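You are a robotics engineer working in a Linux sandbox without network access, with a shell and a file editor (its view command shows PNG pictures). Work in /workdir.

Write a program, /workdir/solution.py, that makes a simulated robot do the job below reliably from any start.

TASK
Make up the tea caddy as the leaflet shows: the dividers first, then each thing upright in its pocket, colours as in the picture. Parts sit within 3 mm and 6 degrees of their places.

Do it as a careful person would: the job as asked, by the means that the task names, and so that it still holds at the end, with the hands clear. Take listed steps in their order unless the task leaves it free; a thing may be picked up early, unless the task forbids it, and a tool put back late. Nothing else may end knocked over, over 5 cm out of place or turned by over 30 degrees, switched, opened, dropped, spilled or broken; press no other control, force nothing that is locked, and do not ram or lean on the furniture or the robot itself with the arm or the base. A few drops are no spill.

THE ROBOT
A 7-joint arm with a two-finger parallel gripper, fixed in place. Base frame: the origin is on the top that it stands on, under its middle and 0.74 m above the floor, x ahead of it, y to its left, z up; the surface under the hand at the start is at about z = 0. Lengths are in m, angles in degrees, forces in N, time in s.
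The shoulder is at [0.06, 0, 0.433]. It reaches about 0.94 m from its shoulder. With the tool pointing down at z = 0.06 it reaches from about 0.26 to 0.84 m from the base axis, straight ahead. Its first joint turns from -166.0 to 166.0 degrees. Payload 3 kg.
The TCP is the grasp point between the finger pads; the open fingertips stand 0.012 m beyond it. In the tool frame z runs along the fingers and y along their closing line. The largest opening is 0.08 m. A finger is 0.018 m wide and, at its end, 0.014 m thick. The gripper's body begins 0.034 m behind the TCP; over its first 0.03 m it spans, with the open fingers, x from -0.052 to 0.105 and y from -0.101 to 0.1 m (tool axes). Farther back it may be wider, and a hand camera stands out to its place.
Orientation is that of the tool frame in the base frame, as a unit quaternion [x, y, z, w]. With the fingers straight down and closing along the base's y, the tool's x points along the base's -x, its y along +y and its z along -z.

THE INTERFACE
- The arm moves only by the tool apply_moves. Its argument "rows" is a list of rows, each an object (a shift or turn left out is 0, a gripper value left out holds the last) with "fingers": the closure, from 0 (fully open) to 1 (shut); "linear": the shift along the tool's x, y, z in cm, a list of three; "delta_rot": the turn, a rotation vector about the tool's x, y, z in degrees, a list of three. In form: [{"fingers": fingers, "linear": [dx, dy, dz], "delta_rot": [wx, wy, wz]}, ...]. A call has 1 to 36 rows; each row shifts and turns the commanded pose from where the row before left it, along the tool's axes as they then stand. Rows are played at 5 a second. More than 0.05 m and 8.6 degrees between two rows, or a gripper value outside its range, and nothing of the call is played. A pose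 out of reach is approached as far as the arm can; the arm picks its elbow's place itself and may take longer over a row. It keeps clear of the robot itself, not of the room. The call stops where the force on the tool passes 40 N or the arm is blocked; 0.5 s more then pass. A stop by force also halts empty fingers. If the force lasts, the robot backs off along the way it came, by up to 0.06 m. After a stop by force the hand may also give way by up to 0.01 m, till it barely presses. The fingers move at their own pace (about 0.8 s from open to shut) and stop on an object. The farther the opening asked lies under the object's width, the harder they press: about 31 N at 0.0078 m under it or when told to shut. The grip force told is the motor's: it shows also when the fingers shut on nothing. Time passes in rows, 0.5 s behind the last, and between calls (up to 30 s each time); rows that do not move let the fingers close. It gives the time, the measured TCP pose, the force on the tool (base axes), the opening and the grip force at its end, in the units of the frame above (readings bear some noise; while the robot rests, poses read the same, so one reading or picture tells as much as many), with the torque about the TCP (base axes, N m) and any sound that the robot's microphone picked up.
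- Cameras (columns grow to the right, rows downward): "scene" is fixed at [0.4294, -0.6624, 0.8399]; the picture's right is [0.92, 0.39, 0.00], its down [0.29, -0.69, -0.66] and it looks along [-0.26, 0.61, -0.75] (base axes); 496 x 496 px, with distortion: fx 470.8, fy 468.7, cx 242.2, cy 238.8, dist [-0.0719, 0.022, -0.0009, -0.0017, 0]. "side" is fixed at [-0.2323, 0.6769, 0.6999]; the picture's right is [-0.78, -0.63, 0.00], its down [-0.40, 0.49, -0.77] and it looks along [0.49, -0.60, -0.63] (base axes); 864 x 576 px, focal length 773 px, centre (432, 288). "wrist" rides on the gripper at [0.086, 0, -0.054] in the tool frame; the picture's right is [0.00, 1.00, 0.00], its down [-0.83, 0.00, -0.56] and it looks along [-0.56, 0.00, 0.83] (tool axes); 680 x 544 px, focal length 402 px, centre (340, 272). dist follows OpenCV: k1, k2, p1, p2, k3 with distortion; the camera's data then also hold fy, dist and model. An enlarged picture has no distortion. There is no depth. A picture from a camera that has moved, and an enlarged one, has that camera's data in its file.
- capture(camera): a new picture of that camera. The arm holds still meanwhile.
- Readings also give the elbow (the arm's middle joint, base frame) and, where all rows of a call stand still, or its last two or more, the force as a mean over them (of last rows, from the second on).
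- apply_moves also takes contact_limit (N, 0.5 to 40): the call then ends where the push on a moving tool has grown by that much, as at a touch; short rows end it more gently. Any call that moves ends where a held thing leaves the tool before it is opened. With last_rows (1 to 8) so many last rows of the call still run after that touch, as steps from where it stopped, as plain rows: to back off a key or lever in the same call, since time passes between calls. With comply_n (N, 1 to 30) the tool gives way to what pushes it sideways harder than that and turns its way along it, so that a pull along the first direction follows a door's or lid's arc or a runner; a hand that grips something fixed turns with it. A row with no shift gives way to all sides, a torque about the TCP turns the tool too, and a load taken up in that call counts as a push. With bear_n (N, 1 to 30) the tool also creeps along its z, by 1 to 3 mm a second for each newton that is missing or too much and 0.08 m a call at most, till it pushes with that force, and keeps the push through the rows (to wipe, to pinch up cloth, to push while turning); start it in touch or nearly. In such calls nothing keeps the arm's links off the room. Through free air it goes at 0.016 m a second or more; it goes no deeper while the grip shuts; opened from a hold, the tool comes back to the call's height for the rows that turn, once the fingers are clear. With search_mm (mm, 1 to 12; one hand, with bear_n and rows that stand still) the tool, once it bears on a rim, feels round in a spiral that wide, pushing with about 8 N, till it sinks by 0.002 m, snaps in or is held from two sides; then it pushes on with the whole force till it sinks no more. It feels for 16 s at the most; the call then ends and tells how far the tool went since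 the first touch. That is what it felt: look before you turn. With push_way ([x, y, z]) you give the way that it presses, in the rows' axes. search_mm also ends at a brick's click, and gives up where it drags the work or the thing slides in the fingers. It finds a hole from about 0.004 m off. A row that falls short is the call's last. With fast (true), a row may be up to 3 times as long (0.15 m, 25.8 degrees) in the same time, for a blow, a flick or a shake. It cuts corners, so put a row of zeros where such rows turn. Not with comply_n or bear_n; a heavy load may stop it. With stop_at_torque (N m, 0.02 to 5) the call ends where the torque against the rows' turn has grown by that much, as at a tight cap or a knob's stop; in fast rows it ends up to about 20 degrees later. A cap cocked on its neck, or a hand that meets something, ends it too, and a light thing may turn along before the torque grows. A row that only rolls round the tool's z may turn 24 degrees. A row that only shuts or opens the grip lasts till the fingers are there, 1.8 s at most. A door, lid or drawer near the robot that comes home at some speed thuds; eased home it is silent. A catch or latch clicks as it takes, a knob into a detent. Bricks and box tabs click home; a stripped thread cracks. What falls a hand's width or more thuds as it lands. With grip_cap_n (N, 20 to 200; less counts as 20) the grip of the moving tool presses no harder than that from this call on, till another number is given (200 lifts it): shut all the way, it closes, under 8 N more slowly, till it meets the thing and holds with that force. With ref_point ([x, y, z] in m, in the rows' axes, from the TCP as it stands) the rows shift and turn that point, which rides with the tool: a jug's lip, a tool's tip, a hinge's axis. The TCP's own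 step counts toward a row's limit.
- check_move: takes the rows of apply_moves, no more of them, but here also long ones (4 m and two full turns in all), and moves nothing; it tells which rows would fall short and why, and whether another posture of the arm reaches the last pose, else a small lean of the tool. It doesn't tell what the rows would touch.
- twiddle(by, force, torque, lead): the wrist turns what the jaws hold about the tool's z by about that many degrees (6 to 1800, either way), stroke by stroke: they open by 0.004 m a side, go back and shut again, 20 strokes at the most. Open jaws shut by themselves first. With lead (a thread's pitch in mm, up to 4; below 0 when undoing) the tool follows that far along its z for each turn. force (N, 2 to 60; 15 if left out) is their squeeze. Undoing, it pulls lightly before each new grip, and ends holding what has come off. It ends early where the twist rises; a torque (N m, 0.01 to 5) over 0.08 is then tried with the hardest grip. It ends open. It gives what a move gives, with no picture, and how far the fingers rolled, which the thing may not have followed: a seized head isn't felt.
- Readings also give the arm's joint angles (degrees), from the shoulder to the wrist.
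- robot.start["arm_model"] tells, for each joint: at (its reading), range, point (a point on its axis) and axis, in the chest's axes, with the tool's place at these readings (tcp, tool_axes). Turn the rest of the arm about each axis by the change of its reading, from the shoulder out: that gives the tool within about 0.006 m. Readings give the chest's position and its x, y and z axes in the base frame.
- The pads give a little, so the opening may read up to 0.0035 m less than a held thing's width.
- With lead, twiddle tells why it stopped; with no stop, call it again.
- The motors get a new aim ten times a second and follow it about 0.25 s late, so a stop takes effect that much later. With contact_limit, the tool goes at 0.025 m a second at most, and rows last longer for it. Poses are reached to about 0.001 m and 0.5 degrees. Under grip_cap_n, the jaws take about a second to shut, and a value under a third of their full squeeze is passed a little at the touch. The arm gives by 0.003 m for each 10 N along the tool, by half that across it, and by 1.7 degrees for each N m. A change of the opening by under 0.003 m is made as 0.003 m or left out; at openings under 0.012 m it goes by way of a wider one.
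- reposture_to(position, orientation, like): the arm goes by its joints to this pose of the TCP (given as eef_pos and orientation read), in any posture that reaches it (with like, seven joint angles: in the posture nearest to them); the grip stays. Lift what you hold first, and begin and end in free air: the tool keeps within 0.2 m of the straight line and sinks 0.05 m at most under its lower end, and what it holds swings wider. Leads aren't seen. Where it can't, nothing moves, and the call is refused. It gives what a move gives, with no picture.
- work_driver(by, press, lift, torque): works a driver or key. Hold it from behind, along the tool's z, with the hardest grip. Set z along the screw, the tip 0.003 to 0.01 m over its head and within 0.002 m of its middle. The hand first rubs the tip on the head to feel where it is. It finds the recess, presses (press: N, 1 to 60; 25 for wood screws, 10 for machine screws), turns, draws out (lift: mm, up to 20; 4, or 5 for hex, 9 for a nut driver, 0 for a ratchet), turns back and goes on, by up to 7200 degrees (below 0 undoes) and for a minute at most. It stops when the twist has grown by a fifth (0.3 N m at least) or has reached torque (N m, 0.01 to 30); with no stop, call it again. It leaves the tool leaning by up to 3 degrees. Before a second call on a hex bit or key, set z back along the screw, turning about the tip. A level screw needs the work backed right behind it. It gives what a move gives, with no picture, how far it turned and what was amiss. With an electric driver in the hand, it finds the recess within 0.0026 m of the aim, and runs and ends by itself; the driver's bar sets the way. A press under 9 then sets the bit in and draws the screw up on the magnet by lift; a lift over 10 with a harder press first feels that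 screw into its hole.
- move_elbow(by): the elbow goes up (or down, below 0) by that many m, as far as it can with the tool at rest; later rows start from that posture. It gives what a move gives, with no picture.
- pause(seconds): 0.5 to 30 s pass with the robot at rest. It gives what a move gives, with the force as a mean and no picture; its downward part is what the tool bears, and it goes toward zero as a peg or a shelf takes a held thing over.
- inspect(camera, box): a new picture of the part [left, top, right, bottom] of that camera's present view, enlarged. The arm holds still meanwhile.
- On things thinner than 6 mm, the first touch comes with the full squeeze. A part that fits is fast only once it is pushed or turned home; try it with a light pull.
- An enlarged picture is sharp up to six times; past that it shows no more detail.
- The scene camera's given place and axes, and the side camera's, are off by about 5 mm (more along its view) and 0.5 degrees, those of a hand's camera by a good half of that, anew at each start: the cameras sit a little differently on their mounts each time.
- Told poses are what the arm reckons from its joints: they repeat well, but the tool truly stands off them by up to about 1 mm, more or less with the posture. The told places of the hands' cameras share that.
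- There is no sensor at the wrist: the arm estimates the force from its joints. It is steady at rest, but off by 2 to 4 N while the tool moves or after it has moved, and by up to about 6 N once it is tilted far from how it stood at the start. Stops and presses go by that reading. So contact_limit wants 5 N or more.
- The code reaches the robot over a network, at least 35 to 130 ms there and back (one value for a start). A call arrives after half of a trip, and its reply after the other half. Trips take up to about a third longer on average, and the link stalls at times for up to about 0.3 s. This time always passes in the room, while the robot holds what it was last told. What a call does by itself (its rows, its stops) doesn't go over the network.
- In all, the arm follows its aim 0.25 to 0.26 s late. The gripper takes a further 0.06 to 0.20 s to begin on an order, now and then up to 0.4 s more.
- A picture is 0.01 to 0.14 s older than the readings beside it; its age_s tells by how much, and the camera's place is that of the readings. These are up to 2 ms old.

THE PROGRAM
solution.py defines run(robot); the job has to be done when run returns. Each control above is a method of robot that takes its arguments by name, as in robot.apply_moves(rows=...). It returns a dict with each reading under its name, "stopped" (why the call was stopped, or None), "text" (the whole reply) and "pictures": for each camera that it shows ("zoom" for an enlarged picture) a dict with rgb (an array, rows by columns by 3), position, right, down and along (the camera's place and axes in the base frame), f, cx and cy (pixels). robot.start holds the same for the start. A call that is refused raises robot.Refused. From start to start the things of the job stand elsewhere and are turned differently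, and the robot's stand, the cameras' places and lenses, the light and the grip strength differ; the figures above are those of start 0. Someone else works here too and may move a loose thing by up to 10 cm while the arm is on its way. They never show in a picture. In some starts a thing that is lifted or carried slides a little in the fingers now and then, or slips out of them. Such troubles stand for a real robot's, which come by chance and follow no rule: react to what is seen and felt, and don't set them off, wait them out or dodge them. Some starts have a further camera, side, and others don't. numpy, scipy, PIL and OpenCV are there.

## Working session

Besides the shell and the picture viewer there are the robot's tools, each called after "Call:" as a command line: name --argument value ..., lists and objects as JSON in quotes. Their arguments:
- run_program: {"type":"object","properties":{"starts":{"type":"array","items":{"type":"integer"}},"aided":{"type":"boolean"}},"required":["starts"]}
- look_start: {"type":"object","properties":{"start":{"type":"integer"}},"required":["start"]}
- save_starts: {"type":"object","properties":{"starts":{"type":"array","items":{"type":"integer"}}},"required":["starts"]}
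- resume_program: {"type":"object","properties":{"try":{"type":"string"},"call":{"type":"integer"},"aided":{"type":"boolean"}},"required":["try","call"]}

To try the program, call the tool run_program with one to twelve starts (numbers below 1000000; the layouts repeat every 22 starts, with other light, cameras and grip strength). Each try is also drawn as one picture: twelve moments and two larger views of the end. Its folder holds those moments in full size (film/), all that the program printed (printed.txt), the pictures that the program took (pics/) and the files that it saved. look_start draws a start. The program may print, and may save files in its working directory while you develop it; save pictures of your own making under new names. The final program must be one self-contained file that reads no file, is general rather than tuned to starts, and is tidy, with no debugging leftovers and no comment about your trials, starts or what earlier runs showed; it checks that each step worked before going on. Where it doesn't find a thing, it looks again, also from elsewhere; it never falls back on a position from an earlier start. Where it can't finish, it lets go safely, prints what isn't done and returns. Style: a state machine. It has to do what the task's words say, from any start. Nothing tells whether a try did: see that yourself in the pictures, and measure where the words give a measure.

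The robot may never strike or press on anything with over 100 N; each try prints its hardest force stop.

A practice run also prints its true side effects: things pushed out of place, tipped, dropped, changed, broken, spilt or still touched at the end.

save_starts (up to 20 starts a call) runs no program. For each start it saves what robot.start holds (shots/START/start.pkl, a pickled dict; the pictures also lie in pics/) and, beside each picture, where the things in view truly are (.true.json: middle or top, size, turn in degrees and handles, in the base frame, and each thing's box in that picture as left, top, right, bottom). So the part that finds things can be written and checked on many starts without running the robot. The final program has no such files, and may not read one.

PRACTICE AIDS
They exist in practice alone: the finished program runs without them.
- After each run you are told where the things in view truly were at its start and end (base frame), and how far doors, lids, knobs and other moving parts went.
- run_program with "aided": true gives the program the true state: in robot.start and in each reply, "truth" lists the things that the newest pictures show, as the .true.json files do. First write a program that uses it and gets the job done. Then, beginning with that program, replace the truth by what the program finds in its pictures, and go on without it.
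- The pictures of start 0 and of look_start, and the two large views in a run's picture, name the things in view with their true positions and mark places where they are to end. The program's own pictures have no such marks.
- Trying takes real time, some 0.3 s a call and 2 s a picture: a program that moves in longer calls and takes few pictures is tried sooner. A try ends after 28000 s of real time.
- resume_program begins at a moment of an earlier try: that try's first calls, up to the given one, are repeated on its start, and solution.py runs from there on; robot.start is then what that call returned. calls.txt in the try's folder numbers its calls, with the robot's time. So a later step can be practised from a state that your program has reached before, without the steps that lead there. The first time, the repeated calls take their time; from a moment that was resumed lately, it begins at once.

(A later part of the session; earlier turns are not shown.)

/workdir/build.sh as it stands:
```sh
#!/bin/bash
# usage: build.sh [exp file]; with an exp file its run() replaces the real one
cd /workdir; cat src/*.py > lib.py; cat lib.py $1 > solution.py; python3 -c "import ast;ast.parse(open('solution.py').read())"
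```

```bash
cd /workdir && cp solution.py old/final_v8.py && cat exp/trace.py && cat src/40_detect.py src/60_parts.py && ./build.sh exp/trace.py
```

```text
# ---- development wrapper
import pickle, time, traceback
np.set_printoptions(precision=2, suppress=True, linewidth=200)
LOG = []
TRUE_NAME = {'red': 'breakfast tea carton', 'yellow': 'camomile tea carton', 'green': 'mint tea carton', 'blue': 'jasmine tea carton', 'gold': 'gold coffee pod', 'purple': 'purple coffee pod', 'teal': 'teal coffee pod', 'long': 'long divider', 'pod': 'pod block', 'sugar': 'sugar pot', 'lid': 'sugar pot lid', 'caddy': 'tea caddy'}
def true_name(n):
    w = n.split(); return TRUE_NAME.get(w[0]) or ('tea cup' if w[-1] == 'cup' else 'short divider')
class Spy:
    def __init__(s, robot): s.robot, s.start, s.Refused, s.n, s.pics, s.truth, s.t = robot, robot.start, robot.Refused, 0, 0, None, 0
    def __getattr__(s, name):
        def f(**k):
            s.n += 1
            try: r = getattr(s.robot, name)(**k)
            except s.robot.Refused as e:
                print('   #%d %s REFUSED %s' % (s.n, name, str(e)[:200]), np.array(s.last['joint angles']), '->', np.array(k.get('like', []))); raise
            if name in ('capture', 'inspect'): s.pics += 1; s.truth = r.get('truth')
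            else:
                s.t = r.get('t', s.t); s.last = r
                if r.get('stopped'): print('   #%d %s stopped: %s z=%.4f F=%s gap=%.4f' % (s.n, name, r['stopped'].replace('the force on the tool changed by as much as was asked', 'touch').split('; the commanded pose now lies')[0], r['eef_pos'][2], r['wrist_force'], r['finger_gap']))
            return r
        return f
def true_pose(spy, thing, near):
    c = [t for t in spy.truth or [] if t['name'] == true_name(thing.name)]
    if not c: return None
    t = min(c, key=lambda t: np.linalg.norm(np.array(t['centre'][:2]) - near[:2, 3]))
    return t
def cmp_truth(spy, thing):
    if thing.pose is None: return ''
    t = true_pose(spy, thing, thing.pose)
    if t is None: return ''
    mid = moved(thing.pose, thing.shape.size * Z / 2)
    d = (mid - t['centre']) * 1000
    return ' err %s yaw %.2f tilt %.2f/%s' % (d, wrapped(yaw_of(thing.pose) - t['yaw'], thing.shape.period) if thing.shape.period else 0, tilt_of(thing.pose), t['tilt'])
def verdict(things):
    cad = [t for t in things if t[0] == 'tea caddy']
    if not cad: return 'no caddy'
    C = flat(cad[0][1][0], cad[0][1][1], cad[0][1][2] - 0.016, cad[0][2]); T = Table(); out = []; worst = 0
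    def nominal(p): return C if p is T.caddy else nominal(p.holder) @ p.place
    for p in T.parts:
        P = nominal(p); mid = moved(P, p.shape.size * Z / 2)
        c = [t for t in things if t[0] == true_name(p.name)]
        if not c: out.append(p.name + ' unseen'); continue
        t = min(c, key=lambda t: np.linalg.norm(t[1] - mid)); e = np.linalg.norm(t[1] - mid) * 1000
        a = abs(wrapped(t[2] - yaw_of(P), p.shape.period)) if p.shape.period else 0
        worst = max(worst, e)
        if e > 2.8 or a > 4 or t[3] > 3: out.append('%s %.1f mm %.0f deg tilt %s' % (p.name, e, a, t[3]))
    return ('BAD ' + '; '.join(out) if out else 'OK') + ' worst %.1f' % worst
def run(robot):
    spy = Spy(robot); job = Job(spy); t0 = time.process_time()
    g = globals(); real_fit = g['fit']; fits = []
    def logged_fit(*a, **k):
        r = real_fit(*a, **k); fits.append(r); return r
    g['fit'] = logged_fit
    for st in State:
        if st is State.DONE: continue
        def wrap(f, st=st):
            def w():
                tr = job.transfer
                print('%s %s #%d t=%.0f cpu=%.0f' % (st.name, tr.part.name if tr else '', spy.n, spy.t, time.process_time() - t0), ('miss %d' % tr.misses) if tr and tr.misses else '')
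                out = f()
                if st is State.CHOOSE and job.transfer:
                    tr = job.transfer; T = tr.grip.tool
                    print('   plan', tr.part.name, 'grip', T[:3, 3] * 1000, 'yaw %.0f lean %.0f' % (yaw_of(T) + 180, np.degrees(np.arcsin(T[2, 0]))), 'cost %.0f' % tr.station.costs.min(), 'spot' if tr.spot is not None else '')
                if st is State.SURVEY:
                    print('   mount', nudge_between(MOUNT, job.arm.mount) * np.array([1000] * 3 + [57.3] * 3))
                    for th in job.table.things: print('  ', th.name, None if th.pose is None else th.pose[:3, 3] * 1000, '' if th.pose is None else '%.1f' % yaw_of(th.pose), 'facing %.1f' % th.facing if th.shape.gaps else '')
                if st is State.INSERT and tr.in_hand is not None:
                    print('   inserted', nudge_between(tr.target @ tr.spin, job.arm.pose @ tr.in_hand) * np.array([1000] * 3 + [57.3] * 3), 'F', spy.last['wrist_force'])
                if st is State.RELEASE and tr.part.seated:
                    print('   seat', nudge_between(tr.part.place, tr.part.seat) * np.array([1000] * 3 + [57.3] * 3))
                return out
            return w
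        setattr(job, st.name.lower(), wrap(getattr(job, st.name.lower())))
    look, track = job.look, job.track
    def logged_look(*a, **k):
        del fits[:]
        before = {t.name: t.pose for t in job.table.things}
        tr = job.transfer; grasped = tr.grasped if job.holding else None
        v = look(*a, **k)
        LOG.append(dict(aim=job.arm.aim, pic=spy.pics, call=spy.n, tool=v.tool, gap=v.gap, mount=v.mount, truth=spy.truth, poses=before, joints=job.arm.joints, part=tr.part.name if tr else None, grasped=grasped, in_hand=tr.in_hand if tr else None, force=getattr(spy, 'last', {}).get('wrist_force')))
        if job.holding:
            print('   p%d held sup %s gap %.1f d %s%s' % (spy.pics, np.array([f.support for f in fits]), v.gap * 1000, nudge_between(inverse(tr.grip.tool), tr.in_hand) * np.array([1000] * 3 + [57.3] * 3), cmp_truth(spy, tr.part)))
        return v
    def logged_track(thing, view, *a, **k):
        del fits[:]; old = thing.pose
        ok = track(thing, view, *a, **k)
        print('   p%d %s sup %s len %.0f moved %s%s' % (spy.pics, thing.name, np.array([f.support for f in fits]), fits[-1].length * 1000, (nudge_between(old, thing.pose) * np.array([1000] * 3 + [57.3] * 3))[[0, 1, 2, 5]], cmp_truth(spy, thing)))
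        return ok
    job.look, job.track = logged_look, logged_track
    locate = job.locate
    def logged_locate(thing, view, tilt):
        seen = locate(thing, view, tilt)
        if thing.seated and job.transfer is None:
            print('     insp %s sup %.2f len %.0f off %s' % (thing.name, seen.support, seen.length * 1000, nudge_between(frame(), thing.offset(seen.pose)) * np.array([1000] * 3 + [57.3] * 3)))
        return seen
    job.locate = logged_locate
    circle = job.arm.circle
    def logged_circle(middle, radius):
        tr = job.transfer
        print('   circle %.1f at %.1f held %s F %s' % (radius * 1000, tr.foot_heights(job.arm.aim).mean() * 1000, (tr.foot_heights(job.arm.pose) - tr.foot_heights(job.arm.aim)) * 1000, spy.last['wrist_force']))
        return circle(middle, radius)
    job.arm.circle = logged_circle
    try: job.run()
    except Exception: print(traceback.format_exc())
    pickle.dump(LOG, open('log.pkl', 'wb'))
    if spy.truth: print('FINAL', verdict([(t['name'], t['centre'], t['yaw'], t['tilt']) for t in spy.truth]))
    print((' ' * 1999 + '\n') * 2)
    print('END calls %d pics %d t=%.0f cpu=%.0f' % (spy.n, spy.pics, spy.t, time.process_time() - t0))
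# --------------------------------------------------------------- detection

TRAY = 4 * MM


class Features:
    """What a search needs of a view: colours, straight lines and the directions of edges."""

    def __init__(self, view):
        self.view, self.masks = view, {}
        self.hsv = cv2.cvtColor(cv2.GaussianBlur(view.image, (0, 0), 0.8), cv2.COLOR_RGB2HSV)
        self.free = np.ones(self.hsv.shape[:2], np.uint8)
        for solid in placed(view.tool, finger_solids(view.gap, 2 * MM)):
            corners = view.project(moved(solid.pose, lattice(*[(-h, h) for h in solid.half])))[0]
            cv2.fillConvexPoly(self.free, cv2.convexHull(corners.astype(np.int32)), 0)
        self.free[[0, -1]] = self.free[:, [0, -1]] = 0

    @cached_property
    def grain(self):
        """Per pixel, a number whose angle is twice the gradient's and whose size nears 1 on a clear edge."""
        smooth = cv2.GaussianBlur(vivid(self.view.image), (0, 0), 0.8)
        slope = (cv2.Sobel(smooth, -1, 1, 0) + 1j * cv2.Sobel(smooth, -1, 0, 1)) / 8
        doubled = (slope ** 2).sum(2)
        doubled /= np.abs(doubled) + (0.08 * (cv2.blur(smooth.mean(2), (5, 5)) + 18)) ** 2
        return ndimage.gaussian_filter(doubled, 0.7) * self.free

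    @cached_property
    def segments(self):
        shades = (16 * np.sqrt(vivid(self.view.image).clip(0, 250))).astype(np.uint8)
        found = [cv2.createLineSegmentDetector().detect(shades[..., channel].copy())[0] for channel in (0, 2)]
        return np.vstack([np.empty((0, 2, 2))] + [ends.reshape(-1, 2, 2) for ends in found if ends is not None])

    def mask(self, colour):
        if colour not in self.masks:
            self.masks[colour] = colour.matches(self.hsv) * self.free
        return self.masks[colour]

    def ground(self, pixels, height):
        """Where the rays of these pixels meet a level plane."""
        camera = self.view.camera
        rays = (pixels - self.view.centre) / self.view.focal @ camera[:3, :2].T + camera[:3, 2]
        return camera[:2, 3] + rays[..., :2] * (camera[2, 3] - height) / np.maximum(-rays[..., 2:], 0.05)

    def guesses(self, shape, colour, foot):
        """Rows of x, y and yaw that put a side of the shape on a line, or its round top on its colour."""
        if not shape.sides:
            rows, columns = np.nonzero(self.mask(colour)[::2, ::2])
            return np.c_[self.ground(2.0 * np.c_[columns, rows], foot + shape.size[2]), np.zeros(len(rows))]
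        out = []
        for side in shape.sides:
            span, ends = side[1] - side[0], self.ground(self.segments, foot + side[0, 2])
            ends = np.vstack([ends, ends[:, ::-1]])
            run, length = ends[:, 1] - ends[:, 0], np.linalg.norm(span)
            spare = length - np.linalg.norm(run, axis=1)
            slides = np.arange(-length / 2, length / 2, max(2.5 * MM, length / 80))
            fitting = (spare > -0.15 * length) & (spare < 0.75 * length) & (length > 0.01)
            which, slide = np.nonzero((np.abs(slides) < np.abs(spare)[:, None] / 2 + 4 * MM) & fitting[:, None])
            yaws = np.degrees(np.arctan2(run[which, 1], run[which, 0]) - np.arctan2(span[1], span[0]))
            middles = ends[which].mean(1) + unit(run[which]) * slides[slide, None]
            out.append(np.c_[middles - (turn(2, yaws) @ side.mean(0))[:, :2], yaws])
        return np.vstack(out)

    def pixels(self, guesses, points):
        """Where a shape's points show for each guess, as complex numbers."""
        yaws, (x, y, z) = np.radians(guesses[:, 2]), points.T
        terms = np.c_[guesses[:, :2], np.cos(yaws), np.sin(yaws), np.ones(len(yaws))].astype(np.float32)
        back, none = inverse(self.view.camera)[:3], np.zeros(len(points))
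        one = none + 1
        world = np.array([[one, none, none, none], [none, one, none, none], [x, y, none, none],
                          [-y, x, none, none], [none, none, z, one]])
        across, down, depth = terms @ np.einsum("ij,tjp->itp", back, world).astype(np.float32)
        return (across + 1j * down) * (self.view.focal / np.maximum(depth, 1e-3)) + complex(*self.view.centre)

    def index(self, pixels):
        width, height = self.view.size
        return (pixels.imag + 0.5).clip(0, height - 1).astype(int), (pixels.real + 0.5).clip(0, width - 1).astype(int)

    def coloured(self, guesses, points, colour):
        """For each guess, the share of these points that have the colour."""
        index = self.index(self.pixels(guesses, points))
        return self.mask(colour)[index].sum(1) / np.maximum(self.free[index].sum(1), 0.5 * len(points))

    def candidates(self, shape, colour, foot, allowed, count=3):
        """The poses, among the allowed, at which the picture looks most like the shape."""
        guesses = self.guesses(shape, colour, foot)
        points, tangents = shape.edges["point"] + foot * Z, shape.edges["tangent"]
        score = self.coloured(guesses, shape.skin + foot * Z, colour)
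        upper = (shape.edges["normals"][..., 2].max(1) > 0.3) | shape.edges["outline"]
        for axis, least in enumerate((0.55, 0.12)):
            guesses, score = guesses[score > least], score[score > least]
            group = np.flatnonzero(upper & (np.abs(tangents[:, axis]) > 0.45))
            group = group[::max(1, len(group) // 14)]
            pixels = self.pixels(guesses, points[group])
            along = np.conj(self.pixels(guesses, points[group] + 2 * MM * tangents[group]) - pixels)
            index = self.index(pixels)
            match = -(self.grain[index] * along ** 2).real / (np.abs(along) ** 2 + 1e-6)
            score *= 0.1 + np.maximum(match.sum(1), 0) / np.maximum(self.free[index].sum(1), 0.6 * len(group))
        order = np.argsort(-score)[:5000]
        guesses, out = guesses[order[(score[order] > 0.05) & allowed(guesses[order, :2])]], []
        while len(guesses) and len(out) < count:
            out.append(flat(*guesses[0, :2], foot, guesses[0, 2]))
            guesses = guesses[np.linalg.norm(guesses[:, :2] - guesses[0, :2], axis=1) > 0.012]
        return out


def credit(sighting, shape, colour, others):
    """How much a sighting speaks for the thing being there; below 0 it speaks against it."""
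    features, skin = sighting.view.features, moved(sighting.pose, shape.skin)
    index = features.index(features.pixels(np.zeros((1, 3)), skin))
    shown = features.free[index] * ~hidden(sighting.view.camera[:3, 3], skin, others)
    share = (features.mask(colour)[index] * shown).sum() / max(shown.sum(), 1)
    weight = min(1, 5 * sighting.length / (shape.edges["length"] @ shape.edges["trust"]), 2 * shown.mean())
    return (sighting.support * min(1, share / 0.85) - 0.35) * weight


def facing_by_gaps(sighting, shape, others):
    """Above 0 if the shape's gaps show where the sighting has them, below 0 if they show on the other side."""
    view, axis, total = sighting.view, shape.gap_axis, 0.0
    for gap in shape.gaps:
        strip = gap + np.array([-1, 0, 1])[:, None, None] * SLOT_WIDTH * MM * axis
        spots = moved(sighting.pose, np.vstack([strip, strip * (1 - 2 * axis)]))
        if view.sees(spots.reshape(-1, 3), placed(sighting.pose, shape.solids) + others).all():
            colours = vivid(view.sample(view.project(spots)[0])).mean(1).reshape(2, 3, 3)
            here, opposite = np.linalg.norm(np.diff(colours, axis=1), axis=2).min(1)
            total += (here - opposite) / (colours.mean() + 18)
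    return total


def facing_by_prints(sighting, shape, others):
    """Above 0 if the shape's lettering shows where the sighting has it, below 0 if it shows at the other end."""
    view, total = sighting.view, 0.0
    for rows in shape.prints:
        spots = moved(sighting.pose, [rows, rows * (1, 1, -1) + shape.size * Z])
        outward = sighting.pose[:3, :3] @ unit(rows.mean((0, 1)) * (1, 1, 0))
        faced = outward @ unit(view.camera[:3, 3] - spots.mean((0, 1, 2))) > 0.35
        if faced and view.sees(spots.reshape(-1, 3), others).all():
            colours = np.array([view.sample(pixels) for pixels in view.project(spots)[0]])
            paleness = (colours.min(3) + 8) / (colours.max(3) + 8)
            here, opposite = (paleness - np.median(paleness, 2, keepdims=True)).std((1, 2))
            total += (here - opposite) / (here + opposite + 0.01)
    return total


def detect(views, witnesses, model, outline, stance, others, allowed, tilt, drift):
    """The places where the views may show a thing in a stance, each as its credit and its sightings.

    The witnesses are further views that only confirm.  The tilt is how many degrees it may be out of its
    stance, and the drift how many mm the views may disagree by.
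    """
    found, shape, colour = [], model.shape, model.colour
    for view in views:
        for spot in view.features.candidates(outline, colour, TRAY / 2, allowed):
            if any(distance(spot @ stance, group[0].pose)[0] < (drift + 3) * MM for _, group in found):
                continue
            first = fit(view, model, spot @ stance, doubt(2, 2, tilt, 2), others)
            if credit(first, shape, colour, others) > 0 and allowed((first.pose @ inverse(stance))[None, :2, 3])[0]:
                group = [first] + [fit(other, model, first.pose, doubt(drift, 2, tilt, 1), others)
                                   for other in views + witnesses if other is not view]
                credits = np.array([credit(sighting, shape, colour, others) for sighting in group])
                found.append((credits.sum(), list(compress(group, credits > 0))))
    return found


# ------------------------------------------------------------------ things

BACK_ROW, FRONT_ROW = 34.75, -27.25
SURE_CREDIT, LEAST_CREDIT, FAIR_CREDIT = 0.5, 0.25, 0.15
CLEAR_FACING = 0.5
FALLEN = 45


@dataclass(eq=False)
class Thing:
    """Something on the table.  A part has a place in the frame of its holder, so deep under the holder's rim."""
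    name: str
    shape: Shape
    colour: Colour
    holder: "Thing" = None
    place: np.ndarray = None
    depth: float = 0.0
    loose_pose: np.ndarray = None
    seat: np.ndarray = None
    last_seen: np.ndarray = None
    rack: np.ndarray = None
    facing: float = 0.0
    setbacks: int = 0
    bad_grips: list = field(default_factory=list)

    @property
    def seated(self):
        return self.seat is not None

    @property
    def pose(self):
        """Where it is, if that is known; a seated part rides with its holder."""
        if not self.seated:
            return self.loose_pose
        return None if self.holder.pose is None else self.holder.pose @ self.seat

    @pose.setter
    def pose(self, pose):
        if self.seated:
            seat = inverse(self.holder.pose) @ pose
            self.seat = flat(*seat[:2, 3], self.place[2, 3], yaw_of(seat))
        else:
            self.loose_pose = pose

    @property
    def solids(self):
        return [] if self.pose is None else placed(self.pose, self.shape.solids)

    @property
    def stances(self):
        """The ways it may rest: only one that has been lost may have fallen over."""
        return self.shape.stances[:1 if self.last_seen is None else None]

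    @property
    def fallen(self):
        return tilt_of(self.pose) > FALLEN

    @property
    def facing_known(self):
        """Whether it is clear which way round it stands, or after a fall which end is its top."""
        in_doubt = self.shape.gaps or (len(self.stances) > 1 and (self.fallen or self.shape is not CUP))
        return self.seated or not in_doubt or self.facing >= CLEAR_FACING

    def grips_for(self, target):
        """The grips that may take it to a target, made dearer by each like one that has gone wrong."""
        def failures(grip):
            return sum(shift < 6 * MM and angle < 20 for shift, angle in
                       (distance(grip.tool, bad.tool) for bad in self.bad_grips))

        def rights(grip):
            tool = self.pose @ grip.tool
            return abs(tool[2, 1]) < 0.17 and tilt_of(tool) > 125 and tilt_of(grip.endings[0]) < tilt_of(self.pose) - 45

        if tilt_of(target) > FALLEN:
            options = shifting_grips(self.shape, self.pose)
        else:
            options = filter(rights, RIGHTING_GRIPS[self.shape]) if self.fallen else GRIPS[self.shape]
        return [replace(grip, cost=grip.cost + 400 * failures(grip)) for grip in options]

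    def rides_on(self, other):
        return self.seated and (self.holder is other or self.holder.rides_on(other))

    def lose(self):
        self.last_seen = self.last_seen if self.pose is None else self.pose[:3, 3]
        self.loose_pose, self.seat, self.facing = None, None, 0.0

    def offset(self, pose):
        """How the part's top lies, at a pose, to the nearest of the alike turns of its place."""
        top = frame(self.shape.size * Z)
        offset = inverse(self.holder.pose @ self.place @ top) @ pose @ top
        spin = yaw_of(offset) - (wrapped(yaw_of(offset), self.shape.period) if self.shape.period else 0)
        return offset @ flat(0, 0, 0, -spin)

    def in_place(self, pose, tolerance):
        offset = self.offset(pose)
        return np.hypot(*offset[:2, 3]) < tolerance and abs(offset[2, 3]) < 3 * MM and distance(offset, frame())[1] < 5

    def settle(self):
        """Counts the part as seated if it lies close enough to its place."""
        if self.in_place(self.pose, 2.3 * MM):
            offset = self.offset(self.pose)
            self.seat = self.place @ flat(*offset[:2, 3], 0, yaw_of(offset))
        return self.seated


def leaflet_steps(caddy):
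    """The parts, grouped by the leaflet's steps."""
    def part(name, shape, colour, x, y, z=FLOOR, yaw=0.0, holder=caddy):
        return Thing(name, shape, colour, holder, flat(x * MM, y * MM, z * MM, yaw), holder.shape.size[2] - z * MM)

    block = part("pod block", BLOCK, BROWN, 0, BACK_ROW)
    pot = part("sugar pot", POT, WHITE, 0, FRONT_ROW)
    return [[part("long divider", LONG_DIVIDER, BAMBOO, 0, SLOT_Y)],
            [part("left divider", SHORT_DIVIDER, BAMBOO, -SLOT_X, 0, yaw=90),
             part("right divider", SHORT_DIVIDER, BAMBOO, SLOT_X, 0, yaw=90)],
            [block],
            [part(f"{name} pod", POD, colour, x, 0, HOLE_FLOOR, holder=block) for name, colour, x in
             (("purple", PURPLE, 0), ("gold", GOLD, -HOLE_PITCH), ("teal", TEAL, HOLE_PITCH))],
            [part(f"{name} carton", CARTON, colour, x, BACK_ROW) for name, colour, x in
             (("red", RED, -108.7), ("yellow", YELLOW, -76.8), ("blue", BLUE, 108.7), ("green", GREEN, 76.8))],
            [pot],
            [part("lid", LID, BAMBOO, 0, 0, 40 - LID_PLUG, holder=pot)],
            [part("left cup", CUP, WHITE, -92.75, FRONT_ROW), part("right cup", CUP, WHITE, 92.75, FRONT_ROW)]]


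class Table:
    """What is known of the things on the table."""

    def __init__(self):
        self.caddy = Thing("caddy", CADDY, BROWN)
        self.leaflet = Thing("leaflet", LEAFLET, ANY)
        self.tub = Thing("tub", TUB, TEAL)
        self.steps = leaflet_steps(self.caddy)
        self.parts = [part for step in self.steps for part in step]
        self.by_size = sorted(self.parts, key=lambda part: -part.shape.size.prod())
        self.things = [self.caddy, self.leaflet, self.tub] + self.parts
        self.free_spots = []

    def solids(self, *left_out):
        return [solid for thing in self.things if thing not in left_out for solid in thing.solids]

    def tall(self):
        """What stands higher than the parts do; until the leaflet is found, it may be anywhere."""
        return self.leaflet.solids or [Solid(flat(1.4, 0, 0.1), (1, 1, 0.17))]

    def site(self, part, target=None):
        """The surroundings of a part, or of a target for it."""
        own, pose = (part.solids, part.pose) if target is None else ([], target)
        return Site(self.solids(part), own, self.tall(), part.shape.heights(pose).min())

    def note_free_spot(self, part):
        """Keeps the spot that a part is lifted from, as one where something can stand."""
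        if part.shape in DIVIDERS:
            part.rack = part.pose if part.rack is None else part.rack
        elif tilt_of(part.pose) < 1 and part.pose[2, 3] < 7 * MM:
            self.free_spots.append(part.pose[:3, 3])

    def spots_for(self, part, lying=False):
        """Poses at which a part may be set down, upright or as it lies; those with the most room come first."""
        if part.shape in DIVIDERS:
            return [] if part.rack is None else [part.rack]
        spots = np.reshape(self.free_spots, (-1, 3))
        room = np.minimum(least_gap(self.solids(part), spots + 0.02 * Z), STAND.gap(spots + 0.07 * Z) - 0.06)
        order = [index for index in np.argsort(-room) if room[index] > np.hypot(*part.shape.size[:2]) / 2 + 0.01]
        if lying:
            stance, yaws = part.shape.rested(part.pose[:3, :3]), range(0, 360, 60)
        else:
            stance, yaws = flat(0, 0, 0, yaw_of(part.pose)), (0, 90) if part.shape.period and not part.fallen else (0,)
        return [flat(*spots[index], yaw) @ stance for index in order for yaw in yaws]

    def model(self, thing):
        """A thing with all that is seated in it."""
        riders = [(self.model(part), part.seat) for part in self.parts if part.seated and part.holder is thing]
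        return Model(thing.shape, thing.colour, riders, thing.depth - 6 * MM if thing.seated else -np.inf)

    def around(self, thing):
        """The solids of all but a thing and what is seated in it."""
        return self.solids(thing, *[part for part in self.parts if part.rides_on(thing)])

    def sight(self, thing, view, prior, guess=None):
        return fit(view, self.model(thing), thing.pose if guess is None else guess, prior, self.around(thing))

    def facing(self, thing, view):
        """Above 0 if a view shows the thing the way round that it is taken to be, below 0 if flipped."""
        shape, seen = thing.shape, self.sight(thing, view, doubt(1, 1, 1.5 if thing.fallen else 0.2, 0.4))
        if shape.gaps or shape.prints:
            return (facing_by_gaps if shape.gaps else facing_by_prints)(seen, shape, self.solids(thing))
        return 2 * (seen.support - self.sight(thing, view, doubt(1.5, 1.5, 2, 2), seen.pose @ shape.flip).support)

    def note_facing(self, thing, views):
        """Gathers evidence of which way round a thing is, and flips its pose if that is wrong."""
        thing.facing += sum(self.facing(thing, view) for view in views)
        if thing.facing < 0:
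            thing.pose, thing.facing = thing.pose @ thing.shape.flip, -thing.facing

    def discover(self, thing, views, least_credit, witnesses=(), drift=2):
        """Looks for a thing in the free space that the views show; one that has been lost may lie askew."""
        others, tilt = self.around(thing), 0.2 if thing.last_seen is None or thing is self.caddy else 3
        girth = np.clip(thing.shape.size[:2].min() / 2 - 3 * MM, 4 * MM, 18 * MM)

        def allowed(spots):
            reach, room = np.hypot(*spots.T), least_gap(others, np.c_[spots, np.full(len(spots), 8 * MM)])
            return (reach > 0.12) & (reach < 0.9) & (room > girth)

        found = [entry for stance in thing.stances
                 for entry in detect(views, list(witnesses), self.model(thing), *stance, others, allowed, tilt, drift)]
        best_credit, sightings = max(found, key=lambda entry: entry[0], default=(0, []))
        if best_credit >= least_credit:
            thing.pose = max(sightings, key=lambda sighting: sighting.support * sighting.length).pose
        return best_credit >= least_credit

    def recognise(self, part, view):
        """Whether a lost part shows about in its own place after all."""
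        if part.holder is None or not (part.holder.seated or part.holder is self.caddy) or part.holder.pose is None:
            return False
        seen = self.sight(part, view, doubt(2.5, 1.5, 1.5, 2.5), part.holder.pose @ part.place)
        if credit(seen, part.shape, part.colour, self.around(part)) > FAIR_CREDIT:
            part.pose = seen.pose
            part.settle()
        return part.pose is not None

    def refine(self, things, views, mount, spread):
        """Fits the things to all the views at once, and returns the camera's mount that goes with that."""
        for shift in (spread, 1):
            prior = doubt(shift, 2, 0.3, 0.4 * shift)
            groups = [[self.sight(thing, view, prior) for view in views] for thing in things]
            groups = [[seen for seen in group if seen.support > 0.35 and seen.length > 0.06] for group in groups]
            level = [flat(*thing.pose[:2, 3], 0 if thing is self.caddy else TRAY / 2, yaw_of(thing.pose))
                     for thing in things]
            priors = [doubt(8, 0.7 if thing is self.caddy else 2, 0.15, 2) for thing in things]
            mount, poses = adjust(mount, groups, level, priors)
            for thing, pose in zip(things, poses):
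                thing.pose = pose
            for view in views:
                view.mount = mount
        return mount
```

Call:
run_program --starts '[307,308,304]' --aided true

```text
start 307: the program ran to its end; ended at 631 s after 454 calls; force stops 0; side effects: none; picture: runs/037_start307/film.png
truly, at the start (base frame, m): tea caddy middle [0.308, -0.085, 0.016], turned 45.0 degrees; long divider middle [0.598, 0.046, 0.015], turned -135.0 degrees; sugar pot lid middle [0.491, 0.053, 0.018], turned -135.0 degrees; short divider middle [0.608, 0.127, 0.015], turned -135.0 degrees; short divider middle [0.573, 0.163, 0.015], turned -135.0 degrees; purple coffee pod middle [-0.004, -0.288, 0.02], turned -55.0 degrees; gold coffee pod middle [0.036, -0.38, 0.02], turned 52.0 degrees; teal coffee pod middle [-0.051, -0.22, 0.016], turned 164.0 degrees; sugar pot middle [0.421, 0.124, 0.024], turned -135.0 degrees; pod block middle [0.514, 0.217, 0.021], turned -135.0 degrees; tea cup middle [0.157, -0.235, 0.035], turned 118.0 degrees; tea cup middle [0.086, -0.329, 0.035], turned -29.0 degrees; mint tea carton middle [0.084, -0.439, 0.036], turned -135.0 degrees; breakfast tea carton middle [0.129, -0.394, 0.036], turned -135.0 degrees; camomile tea carton middle [0.22, -0.303, 0.036], turned -135.0 degrees; jasmine tea carton middle [0.175, -0.349, 0.036], turned -135.0 degrees
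truly, at the end (base frame, m): tea caddy middle [0.308, -0.085, 0.016], turned 45.0 degrees; long divider middle [0.303, -0.08, 0.021], turned 45.0 degrees; sugar pot lid middle [0.327, -0.104, 0.057], turned -135.0 degrees; short divider middle [0.349, -0.044, 0.021], turned 135.0 degrees; short divider middle [0.268, -0.126, 0.021], turned 135.0 degrees; purple coffee pod middle [0.284, -0.062, 0.044], turned 22.0 degrees; gold coffee pod middle [0.26, -0.087, 0.044], turned 8.0 degrees; teal coffee pod middle [0.309, -0.035, 0.044], turned -15.0 degrees; sugar pot middle [0.327, -0.104, 0.03], turned 45.0 degrees; pod block middle [0.284, -0.061, 0.027], turned -135.0 degrees; tea cup middle [0.262, -0.17, 0.041], turned 164.0 degrees; tea cup middle [0.393, -0.038, 0.041], turned 47.0 degrees; mint tea carton middle [0.339, -0.005, 0.042], turned -135.0 degrees; breakfast tea carton middle [0.207, -0.138, 0.042], turned -135.0 degrees; camomile tea carton middle [0.23, -0.115, 0.042], turned -135.0 degrees; jasmine tea carton middle [0.361, 0.017, 0.042], turned -135.0 degrees
                                                                                                                                                                                                                                                                                                                                                                                                                                                                              
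                                                                                                                                                                                                                                                                                                                                                                                                                                                                                                                                                                                                                                                                                                                                                                                                                                                                                                                                                                                                                                                                                                                                                                                                                                                                                                                                                                                                                                                                                                                                                                                                                                                                                                                                                                                                                                                                                                                                                                                                                                                                               

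END calls 454 pics 160 t=631 cpu=83

start 308: the program ran to its end; ended at 761 s after 556 calls; force stops 0; side effects: none; picture: runs/037_start308/film.png
truly, at the start (base frame, m): tea caddy middle [0.282, 0.048, 0.016], turned -87.0 degrees; long divider middle [0.39, 0.355, 0.015], turned -90.0 degrees; sugar pot lid middle [0.31, 0.285, 0.018], turned -90.0 degrees; short divider middle [0.34, 0.42, 0.015], turned -90.0 degrees; short divider middle [0.29, 0.42, 0.015], turned -90.0 degrees; purple coffee pod middle [0.375, -0.364, 0.02], turned 89.0 degrees; gold coffee pod middle [0.102, -0.414, 0.016], turned -68.0 degrees; teal coffee pod middle [0.134, -0.297, 0.016], turned -96.0 degrees; sugar pot middle [0.21, 0.285, 0.024], turned -90.0 degrees; pod block middle [0.21, 0.417, 0.021], turned -90.0 degrees; tea cup middle [0.269, -0.15, 0.035], turned -18.0 degrees; tea cup middle [0.273, -0.26, 0.035], turned -90.0 degrees; mint tea carton middle [0.276, -0.336, 0.036], turned 84.0 degrees; breakfast tea carton middle [0.188, -0.327, 0.036], turned -164.0 degrees; camomile tea carton middle [0.37, -0.159, 0.036], turned -90.0 degrees; jasmine tea carton middle [0.37, -0.223, 0.036], turned -90.0 degrees
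truly, at the end (base frame, m): tea caddy middle [0.282, 0.048, 0.016], turned -87.0 degrees; long divider middle [0.29, 0.048, 0.021], turned -87.0 degrees; sugar pot lid middle [0.257, 0.046, 0.057], turned -87.0 degrees; short divider middle [0.279, 0.106, 0.021], turned 3.0 degrees; short divider middle [0.286, -0.01, 0.021], turned 3.0 degrees; purple coffee pod middle [0.318, 0.05, 0.044], turned 61.0 degrees; gold coffee pod middle [0.316, 0.086, 0.044], turned -6.0 degrees; teal coffee pod middle [0.319, 0.016, 0.044], turned -4.0 degrees; sugar pot middle [0.256, 0.046, 0.03], turned -87.0 degrees; pod block middle [0.317, 0.051, 0.027], turned 93.0 degrees; tea cup middle [0.25, 0.138, 0.041], turned -15.0 degrees; tea cup middle [0.263, -0.285, 0.042], turned -89.0 degrees; mint tea carton middle [0.321, -0.026, 0.042], turned 93.0 degrees; breakfast tea carton middle [0.311, 0.158, 0.042], turned -87.0 degrees; camomile tea carton middle [0.314, 0.127, 0.042], turned -87.0 degrees; jasmine tea carton middle [0.322, -0.058, 0.042], turned -87.0 degrees
                                                                                                                                                                                                                                                                                                                                                                                                                                                                             
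                                                                                                                                                                                                                                                                                                                                                                                                                                                                                                                                                                                                                                                                                                                                                                                                                                                                                                                                                                                                                                                                                                                                                                                                                                                                                                                                                                                                                                                                                                                                                                                                                                                                                                                                                                                                                                                                                                                                                                                                                                                                               

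END calls 556 pics 188 t=761 cpu=126

start 304: the program ran to its end; ended at 695 s after 523 calls; force stops 0; side effects: none; picture: runs/037_start304/film.png
truly, at the start (base frame, m): tea caddy middle [0.295, 0.05, 0.016], turned -91.0 degrees; long divider middle [0.39, 0.355, 0.015], turned -90.0 degrees; sugar pot lid middle [0.31, 0.285, 0.018], turned -90.0 degrees; short divider middle [0.34, 0.42, 0.015], turned -90.0 degrees; short divider middle [0.29, 0.42, 0.015], turned -90.0 degrees; purple coffee pod middle [0.207, -0.315, 0.02], turned -103.0 degrees; gold coffee pod middle [0.245, -0.373, 0.02], turned 122.0 degrees; teal coffee pod middle [0.177, -0.376, 0.02], turned -2.0 degrees; sugar pot middle [0.21, 0.285, 0.024], turned -90.0 degrees; pod block middle [0.21, 0.417, 0.021], turned -90.0 degrees; tea cup middle [0.239, -0.166, 0.035], turned -11.0 degrees; tea cup middle [0.296, -0.264, 0.035], turned -70.0 degrees; mint tea carton middle [0.343, -0.355, 0.036], turned 39.0 degrees; breakfast tea carton middle [0.37, -0.287, 0.036], turned -90.0 degrees; camomile tea carton middle [0.37, -0.159, 0.036], turned -90.0 degrees; jasmine tea carton middle [0.37, -0.223, 0.036], turned -90.0 degrees
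truly, at the end (base frame, m): tea caddy middle [0.295, 0.05, 0.016], turned -91.0 degrees; long divider middle [0.303, 0.05, 0.021], turned -91.0 degrees; sugar pot lid middle [0.269, 0.051, 0.057], turned 89.0 degrees; short divider middle [0.296, 0.109, 0.021], turned -1.0 degrees; short divider middle [0.295, -0.007, 0.021], turned -1.0 degrees; purple coffee pod middle [0.33, 0.051, 0.044], turned 1.0 degrees; gold coffee pod middle [0.33, 0.085, 0.044], turned 167.0 degrees; teal coffee pod middle [0.33, 0.015, 0.044], turned -112.0 degrees; sugar pot middle [0.269, 0.051, 0.03], turned -91.0 degrees; pod block middle [0.33, 0.05, 0.027], turned -91.0 degrees; tea cup middle [0.268, 0.144, 0.041], turned 32.0 degrees; tea cup middle [0.267, -0.042, 0.041], turned 169.0 degrees; mint tea carton middle [0.328, -0.026, 0.042], turned -91.0 degrees; breakfast tea carton middle [0.332, 0.159, 0.042], turned -91.0 degrees; camomile tea carton middle [0.331, 0.128, 0.042], turned -91.0 degrees; jasmine tea carton middle [0.328, -0.058, 0.042], turned -91.0 degrees
                                                                                                                                                                                                                                                                                                                                                                                                                                                                             
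                                                                                                                                                                                                                                                                                                                                                                                                                                                                                                                                                                                                                                                                                                                                                                                                                                                                                                                                                                                                                                                                                                                                                                                                                                                                                                                                                                                                                                                                                                                                                                                                                                                                                                                                                                                                                                                                                                                                                                                                                                                                               

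END calls 523 pics 180 t=695 cpu=103
```

```bash
cd /workdir && cat src/70_arm.py; cat runs/036_start307/pics/004_wrist.json; head -40 runs/037_start307/printed.txt | cut -c1-160; python3 summ.py runs/037* | grep -v "caddy sup \[0.4" | grep -v "held sup" | cut -c1-170; ls runs/036_start307/pics | grep wrist.png | tr '\n' ' '
```

```text
# --------------------------------------------------------------------- arm

LEAST_ROW = 3 * MM
SHORTEST_HOP, LONGEST_HOP = 10, 75
TOUCH = 8.0
NO_LOAD = np.empty((0, 3))


def row_between(start, end):
    step = inverse(start) @ end
    return {"linear": (100 * step[:3, 3]).tolist(),
            "delta_rot": Rotation.from_matrix(step[:3, :3]).as_rotvec(degrees=True).tolist()}


class Arm:
    """The robot's controls.

    Its pose is kept in the same reckoning as that of the hand camera.  Its aim is the pose that it
    was last told, from which the next rows go on.
    """

    def __init__(self, robot):
        self.robot, self.mount, self.bias, self.casts = robot, MOUNT, np.zeros(3), []
        self.read(robot.start)

    def read(self, reply):
        self.pose = self.aim = frame(reply["eef_pos"] + self.bias, Rotation.from_quat(reply["orientation"]).as_matrix())
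        self.joints = np.array(reply["joint angles"], float)
        self.gap, self.stopped = reply["finger_gap"], bool(reply.get("stopped"))

    def call(self, control, **arguments):
        """Whether a moving control ran to its end."""
        self.stopped = False
        try:
            self.read(control(**arguments))
        except self.robot.Refused:
            return False
        return not self.stopped

    def look(self, free=True):
        """A white-balanced view from the hand camera; while the hand is free, it also shows where the aim is."""
        picture = self.robot.capture(camera="wrist")["pictures"]["wrist"]
        axes = np.column_stack([picture["right"], picture["down"], picture["along"]])
        tool = frame(picture["position"], Rotation.from_matrix(axes).as_matrix()) @ inverse(MOUNT)
        self.bias = self.bias + 0.2 * (tool - self.pose)[:3, 3]
        self.pose, self.aim = tool, shifted(self.aim, 0.3 * free * (tool - self.aim)[:3, 3])
        view = View(picture, tool, self.gap, self.mount)
        self.casts.append(view.cast())
        view.image *= USUAL_CAST / np.mean(self.casts, 0)
        return view

    def play(self, path, fingers=None, **limits):
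        """Takes the tool through poses, a row for each; whether it got to the last."""
        rows = [row_between(a, b) for a, b in pairwise([self.aim] + path)]
        if fingers is not None:
            rows[0]["fingers"] = fingers
        shift, angle = np.inf, np.inf
        if self.call(self.robot.apply_moves, rows=rows, **{name: value for name, value in limits.items() if value}):
            shift, angle = distance(self.pose, path[-1])
        if shift < 4 * MM and angle < 2:
            self.aim = path[-1]
        return self.aim is path[-1]

    def set_gap(self, gap, squeeze=FULL_SQUEEZE):
        return self.play([self.aim] * 2, float(np.clip(1 - gap / WIDEST, 0, 1)), grip_cap_n=squeeze)

    def go(self, goal, step=0.02, touch=None):
        """Moves straight to a pose, or up to a touch.  The arm ignores tiny rows, so those go by way of a hop."""
        length, angle = distance(self.aim, goal)
        count = int(np.clip(np.ceil(max(length / step, angle / 5)), 1, 35))
        hop = length < LEAST_ROW
        end = shifted(goal, 1.3 * LEAST_ROW * Z) if hop else goal
        path = [between(self.aim, end, share) for share in np.linspace(0, 1, count + 1)[1:]]
        start, way = self.aim, (goal - self.aim)[:3, 3]
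        arrived = self.play(path + [goal] if hop else path, contact_limit=touch)
        if self.stopped and not hop:
            self.aim = between(start, goal, (self.pose - start)[:3, 3] @ way / length ** 2)
        return arrived

    def circle(self, middle, radius):
        """Moves the tool round a level circle and back to its middle."""
        steps = np.arange(1, 14)
        radii = radius * np.minimum(1, np.minimum(steps, steps[-1] - steps) / 1.5)
        return self.play([shifted(middle, offset) for offset in turn(2, 36 * steps) @ X * radii[:, None]])

    def rise_to(self, height):
        return height < self.pose[2, 3] + LEAST_ROW or self.go(shifted(self.aim, (height - self.aim[2, 3]) * Z))

    def hop(self, start, end):
        """Goes from one posture to another by the joints; a way that is long, or is refused, is taken in halves."""
        length, pose = joint_distance(start, end), Postures(end).pose()
        if length < LONGEST_HOP:
            if self.call(self.robot.reposture_to, position=(pose[:3, 3] - self.bias).tolist(),
                         orientation=Rotation.from_matrix(pose[:3, :3]).as_quat().tolist(), like=end.tolist()):
                self.aim = pose
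                return True
            if self.stopped or length < SHORTEST_HOP:
                return False
        return self.hop(start, (start + end) / 2) and self.hop((start + end) / 2, end)

    def swing(self, station, tall, load=NO_LOAD, most_tilt=180):
        """Brings the tool above a station, in the best of its postures that a clear route leads to."""
        for attempt, rank in enumerate((0, 1, 0, 3, 0, 6)):
            posture = station.nearest(self.joints, rank + 1)[0][-1]
            vias = route(self.joints, posture, tall, load, most_tilt, attempt)
            if vias is not None and all(self.hop(*ends) for ends in pairwise([self.joints, *vias, posture])):
                return self.go(station.above)
            if self.stopped:
                break
        return False


{"position": [0.2013, -0.3926, 0.6205], "right": [0.8916, 0.4529, -0.0036], "down": [0.4529, -0.8916, 0.0029], "along": [-0.0019, -0.0042, -1.0], "f": 402.3, "cx": 340.0, "cy": 272.0, "age_s": 0.096}SURVEY  #0 t=0 cpu=0 
   mount [ 2.31  1.54 -0.82  0.38  0.09  0.13]
   caddy [309.86 -84.31  -1.25] 45.7 facing 15.7
   leaflet [ 418.4  -214.89   -0.55] -133.7 
   tub [ -62.62 -488.03   -3.78] -44.6 
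   long divider [598.38  47.9    2.62] 45.3 
   left divider [573.07 164.43   2.99] -134.7 facing 1.0
   right divider [608.26 129.46   3.48] -134.6 facing 1.3
   pod block [514.13 218.65   2.93] 45.4 
   purple pod [  -1.87 -289.58    1.96] -0.0 
   gold pod [  38.81 -380.74    1.96] 0.0 
   teal pod [ -46.91 -222.95    1.55] -0.0 
   red carton [ 131.99 -394.7     2.09] -134.9 
   yellow carton [ 222.1  -303.79    2.42] -134.8 
   blue carton [ 177.02 -349.31    2.53] -134.9 
   green carton [  86.82 -440.06    1.51] 44.7 
   sugar pot [421.13 124.72   2.84] -134.7 
   lid [492.53  54.76   3.79] -134.8 
   left cup [ 159.26 -235.04    2.73] 0.0 
   right cup [  88.2  -329.57    2.56] 0.0 
CHOOSE  #23 t=32 cpu=22 
   plan long divider grip [ 0.  0. 22.] yaw 360 lean -0 cost 109 
APPROACH long divider #23 t=32 cpu=22 
   p8 long divider sup [0.85 0.85] len 504 moved [ 0.84 -2.41 -0.1  -0.24] err [ 1.23 -0.52 -1.48] yaw 0.03 tilt 0.03/0
   p9 long divider sup [0.87 0.87] len 464 moved [-0.21  0.14  0.17  0.01] err [ 1.02 -0.37 -1.31] yaw 0.04 tilt 0.02/0
GRASP long divider #31 t=62 cpu=23 
   p11 held sup [0.75 0.77] gap 4.4 d [-0.15 -0.04  0.08 -0.38  0.21  0.12] err [ 1.17 -1.03 -1.05] yaw 0.01 tilt 0.08/0
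   p12 held sup [0.7  0.72] gap 4.4 d [-0.13  0.05  0.09 -0.38  0.22  0.01] err [ 0.58 -0.54 -1.33] yaw 0.17 tilt 0.14/0
CARRY long divider #37 t=68 cpu=23 
ALIGN long divider #40 t=76 cpu=23 
   p13 held sup [0.74 0.75] gap 4.4 d [-0.16 -0.03  0.07 -0.33  0.21  0.01] err [ 0.85 -0.08 -0.66] yaw -0.33 tilt 0.08/0
   p13 caddy sup [0.77 0.77] len 1217 moved [-0.91  0.08  0.44 -0.25] err [ 0.95  0.75 -0.81] yaw 0.43 tilt 0.10/0
   p14 held sup [0.76 0.77] gap 4.4 d [-0.18 -0.01  0.06 -0.35  0.2  -0.01] err [ 1.12  0.36 -0.49] yaw 0.27 tilt 0.07/0
   p14 caddy sup [0.71 0.71] len 966 moved [-0.04 -0.62  0.29  0.01] err [ 0.93  0.12 -0.51] yaw 0.44 tilt 0.12/0
INSERT long divider #44 t=80 cpu=24 
   #49 apply_moves stopped: stopped in row 11: touch z=0.0309 F=[0.0, 0.0, 0.6] gap=0.0044
   inserted [-0.01  0.31 -0.24 -0.02 -0.01 -0.04] F [0.0, 0.0, 0.6]
RELEASE long divider #49 t=86 cpu=24 
   p17 long divider sup [0.78 0.81] len 477 moved [ 0.01  0.7  -0.21 -0.03] err [ 0.5   0.1  -0.71] yaw 0.41 tilt 0.50/0
   p17 caddy sup [0.72 0.72] len 1160 moved [ 0.05  0.39 -0.6   0.02] err [ 0.98  0.51 -1.12] yaw 0.46 tilt 0.10/0
== runs/037_start304
   tub None
   right divider None  facing 0.0
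   pod block None
   sugar pot None
   FIND  #23 t=28 cpu=20
   INSERT long divider #69 circles 1.2@19.8
   INSERT left divider #102 circles 1.2@19.8
   GRASP gold pod #201 | #202 apply_moves stopped: stopped in row 6: touch z=0.0428 F=[0.3, 1.2, 0.7] gap=0.0483
   GRASP gold pod #201 > gold pod: the fingers were stopped beside it 
   GRASP gold pod #210 | #211 apply_moves stopped: stopped in row 5: touch z=0.0470 F=[-1.1, 1.0, 0.1] gap=0.0445
   GRASP gold pod #210 > gold pod: the fingers were stopped beside it 
   APPROACH teal pod #240 |  p84 teal pod sup [0.07 0.14] len 100 moved [0. 0. 0. 0.] err [-36.89 -36.51 -2.67] yaw 0.00 tilt 0.00/0
   APPROACH teal pod #240 > teal pod: not where it was 
   FIND  #249 t=335 cpu=56
   The tea caddy is made up. 
   FINAL OK worst 1.8 
   END calls 523 pics 180 t=695 cpu=103 refused 4
== runs/037_start307
   APPROACH long divider #23 |  p8 long divider sup [0.85 0.85] len 504 moved [ 0.84 -2.41 -0.1 -0.24] err [ 1.23 -0.52 -1.48] yaw 0.03 tilt 0.03/0
   APPROACH right divider #82 |  p28 right divider sup [0.81 0.82] len 311 moved [ 1.61 -2.36 -0.16 -0.4 ] err [ 1.87 0.1 -0.67] yaw 0.04 tilt 0.03/0
   APPROACH gold pod #168 |  p58 gold pod sup [0.91 0.92] len 96 moved [-2.52 -0.66 0.55 -0. ] err [ 0.29 -1.4 -1.49] yaw 0.00 tilt 0.01/0
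   APPROACH teal pod #196 |  p68 teal pod sup [0.74 0.86] len 95 moved [-1.55 2.43 -1.49 0. ] err [ 2.53 -0.52 0.06] yaw 0.00 tilt 0.01/0
   APPROACH green carton #305 |  p108 green carton sup [0.77 0.77] len 303 moved [-2.31 -0.17 1.31 0.1 ] err [ 0.49 -1.24 -1.18] yaw -0.17 tilt 0.03/0
   ALIGN sugar pot #352 |  p123 caddy sup [0.64 0.65] len 2363 moved [ 2.45 -1.15 -0.08 0.09] err [ 2.03 -1.78 -0.69] yaw 0.57 tilt 0.04/0
   APPROACH lid #364 |  p128 lid sup [0.85 0.86] len 382 moved [-0.23 -2.33 0.21 -0.11] err [ 1.29 -0.58 0. ] yaw 0.09 tilt 0.04/0
   The tea caddy is made up. 
   FINAL OK worst 2.2 
   END calls 454 pics 160 t=631 cpu=83 refused 4
== runs/037_start308
   tub None
   right divider None  facing 0.0
   FIND  #23 t=30 cpu=21
   INSERT long divider #50 circles 1.2@19.8
   APPROACH pod block #121 |  p43 pod block sup [0.07 0.13] len 546 moved [0. 0. 0. 0.] err [-29.25 -8.63 -1.01] yaw 1.08 tilt 0.05/0
   APPROACH pod block #121 > pod block: not where it was 
   FIND  #130 t=184 cpu=30
   GRASP right cup #455 | #460 apply_moves stopped: stopped in row 5: the held thing left the tool; the commanded pose is now the measured one z=0.1437 F=[-1.4, 0.0, -0.6
   GRASP right cup #455 > right cup: it did not come up 
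   FIND  #462 t=614 cpu=88
   FIND  #504 t=670 cpu=105
   Not in place: right cup 
   FINAL BAD right cup 184.3 mm 0 deg tilt 0 worst 184.3 
   END calls 556 pics 188 t=761 cpu=126 refused 5
000_wrist.png 004_wrist.png 008_wrist.png 012_wrist.png 015_wrist.png 020_wrist.png 024_wrist.png 027_wrist.png 032_wrist.png 036_wrist.png 040_wrist.png 043_wrist.png 047_wrist.png 050_wrist.png 054_wrist.png 058_wrist.png 061_wrist.png 065_wrist.png 069_wrist.png 072_wrist.png 076_wrist.png 080_wrist.png 083_wrist.png 087_wrist.png 090_wrist.png 094_wrist.png 097_wrist.png 101_wrist.png 104_wrist.png 108_wrist.png 111_wrist.png 115_wrist.png 118_wrist.png 122_wrist.png 125_wrist.png 128_wrist.png 132_wrist.png 135_wrist.png 139_wrist.png 143_wrist.png 147_wrist.png 
```

```bash
cd /workdir && sed -n 1,110p src/30_vision.py
```

```text
# ------------------------------------------------------------ edge fitting

MOUNT = frame(CAMERA_AT, turn(1, -34.2) @ turn(2, 90))
PADS = frame(FINGERTIP / 2 * Z)
CHROMA_GAIN = 2.0
FAINT_EDGE = 0.08
SURPRISE = 0.005
FEWEST_POINTS = 8
USUAL_CAST = np.array([1.04, 1.02, 0.94])


def finger_solids(gap, margin=0.0):
    """The fingers in the tool frame: each has a straight tip and a slanting shank."""
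    solids = []
    for side in (-1, 1):
        solids.append(Solid(frame((0, side * (gap + FINGER_THICKNESS) / 2, 0.003)),
                            np.array([0.009, 0.007, 0.009]) + margin))
        solids.append(Solid(frame((0, side * (gap / 2 + 0.0135), -0.021), turn(0, side * 23)),
                            np.array([0.0105, 0.0075, 0.019]) + margin))
    return solids


def vivid(rgb):
    return CHROMA_GAIN * rgb - (CHROMA_GAIN - 1) * rgb.mean(-1, keepdims=True)


def hidden(eye, points, solids):
    """Which points have one of the solids between them and the eye."""
    blocked = np.zeros(len(points), bool)
    if not (len(points) and solids):
        return blocked
    axis = unit(points.mean(0) - eye)
    cone = np.arccos(np.clip((unit(points - eye) @ axis).min(), -1, 1))
    middles = np.array([solid.pose[:3, 3] for solid in solids]) - eye
    sizes = np.linalg.norm([solid.half for solid in solids], axis=1) / np.linalg.norm(middles, axis=1)
    near = np.arccos(np.clip(unit(middles) @ axis, -1, 1)) < cone + np.where(sizes < 1, np.arcsin(sizes.clip(0, 1)), 4)
    for solid in compress(solids, near):
        back = inverse(solid.pose)
        start = moved(back, eye)
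        ray = moved(back, points) - start
        ray[np.abs(ray) < 1e-9] = 1e-9
        half = np.maximum(np.asarray(solid.half) - 0.8 * MM, 0.2 * MM)
        low, high = (-half - start) / ray, (half - start) / ray
        enter, leave = np.minimum(low, high).max(1), np.maximum(low, high).min(1)
        if solid.round:
            square = (ray[:, :2] ** 2).sum(1)
            middle = -(ray[:, :2] @ start[:2]) / square
            reach = np.sqrt(np.maximum(middle ** 2 - (start[:2] @ start[:2] - half[0] ** 2) / square, 0))
            enter, leave = np.maximum(enter, middle - reach), np.minimum(leave, middle + reach)
        blocked |= (enter < leave) & (enter < 1) & (leave > 0)
    return blocked


class View:
    """A picture of the hand camera, with the tool pose that it was taken from."""

    def __init__(self, picture, tool, gap, mount):
        self.image = np.ascontiguousarray(picture["rgb"]).astype(np.float32)
        self.focal = picture["f"]
        self.centre = np.array([picture["cx"], picture["cy"]]) - 0.5
        self.size = np.array(self.image.shape[1::-1])
        self.tool, self.gap, self.mount = tool, gap, mount
        self.load = []

    @property
    def camera(self):
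        return self.tool @ self.mount

    @cached_property
    def features(self):
        return Features(self)

    def project(self, points):
        """Pixels and depths."""
        local = moved(inverse(self.camera), points)
        depth = np.maximum(local[..., 2], 1e-3)
        return self.focal * local[..., :2] / depth[..., None] + self.centre, depth

    def sample(self, pixels):
        return cv2.remap(self.image, pixels.astype(np.float32), None, cv2.INTER_LINEAR, None, cv2.BORDER_REPLICATE)

    def cast(self):
        """The tint of the picture, as the white shanks of the fingers show it."""
        spots = lattice([0.0105], [-0.003, 0, 0.003], [-0.005, 0, 0.005, 0.01])
        shanks = placed(self.tool, finger_solids(self.gap)[1::2])
        colour = self.sample(self.project(np.array([moved(shank.pose, spots) for shank in shanks]))[0]).mean((0, 1)) + 1
        return colour / colour.mean()

    def sees(self, points, solids=(), margin=1.5 * MM):
        pixels, depth = self.project(points)
        seen = ((pixels > 3) & (pixels < self.size - 4)).all(1) & (depth > 0.02)
        fingers = placed(self.tool, finger_solids(self.gap, margin))
        seen[seen] = ~hidden(self.camera[:3, 3], points[seen], fingers + self.load + list(solids))
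        return seen


class Trace:
    """The picture across each edge point of a model that a view should show, and where it has edges.

    An edge is worth more if it is clear and has the thing's colour on its inner side only.
    """

    STEP = 0.5

    def __init__(self, view, model, pose, others, reach):
        camera = view.camera
        edges = model.edges_from(moved(inverse(pose), camera[:3, 3]))
        points = moved(pose, edges["point"])
        plane = np.cross(unit(points - camera[:3, 3]), edges["tangent"] @ pose[:3, :3].T)
        seen = view.sees(points, placed(pose, model.solids) + list(others)) & (np.linalg.norm(plane, axis=1) > 0.3)
```

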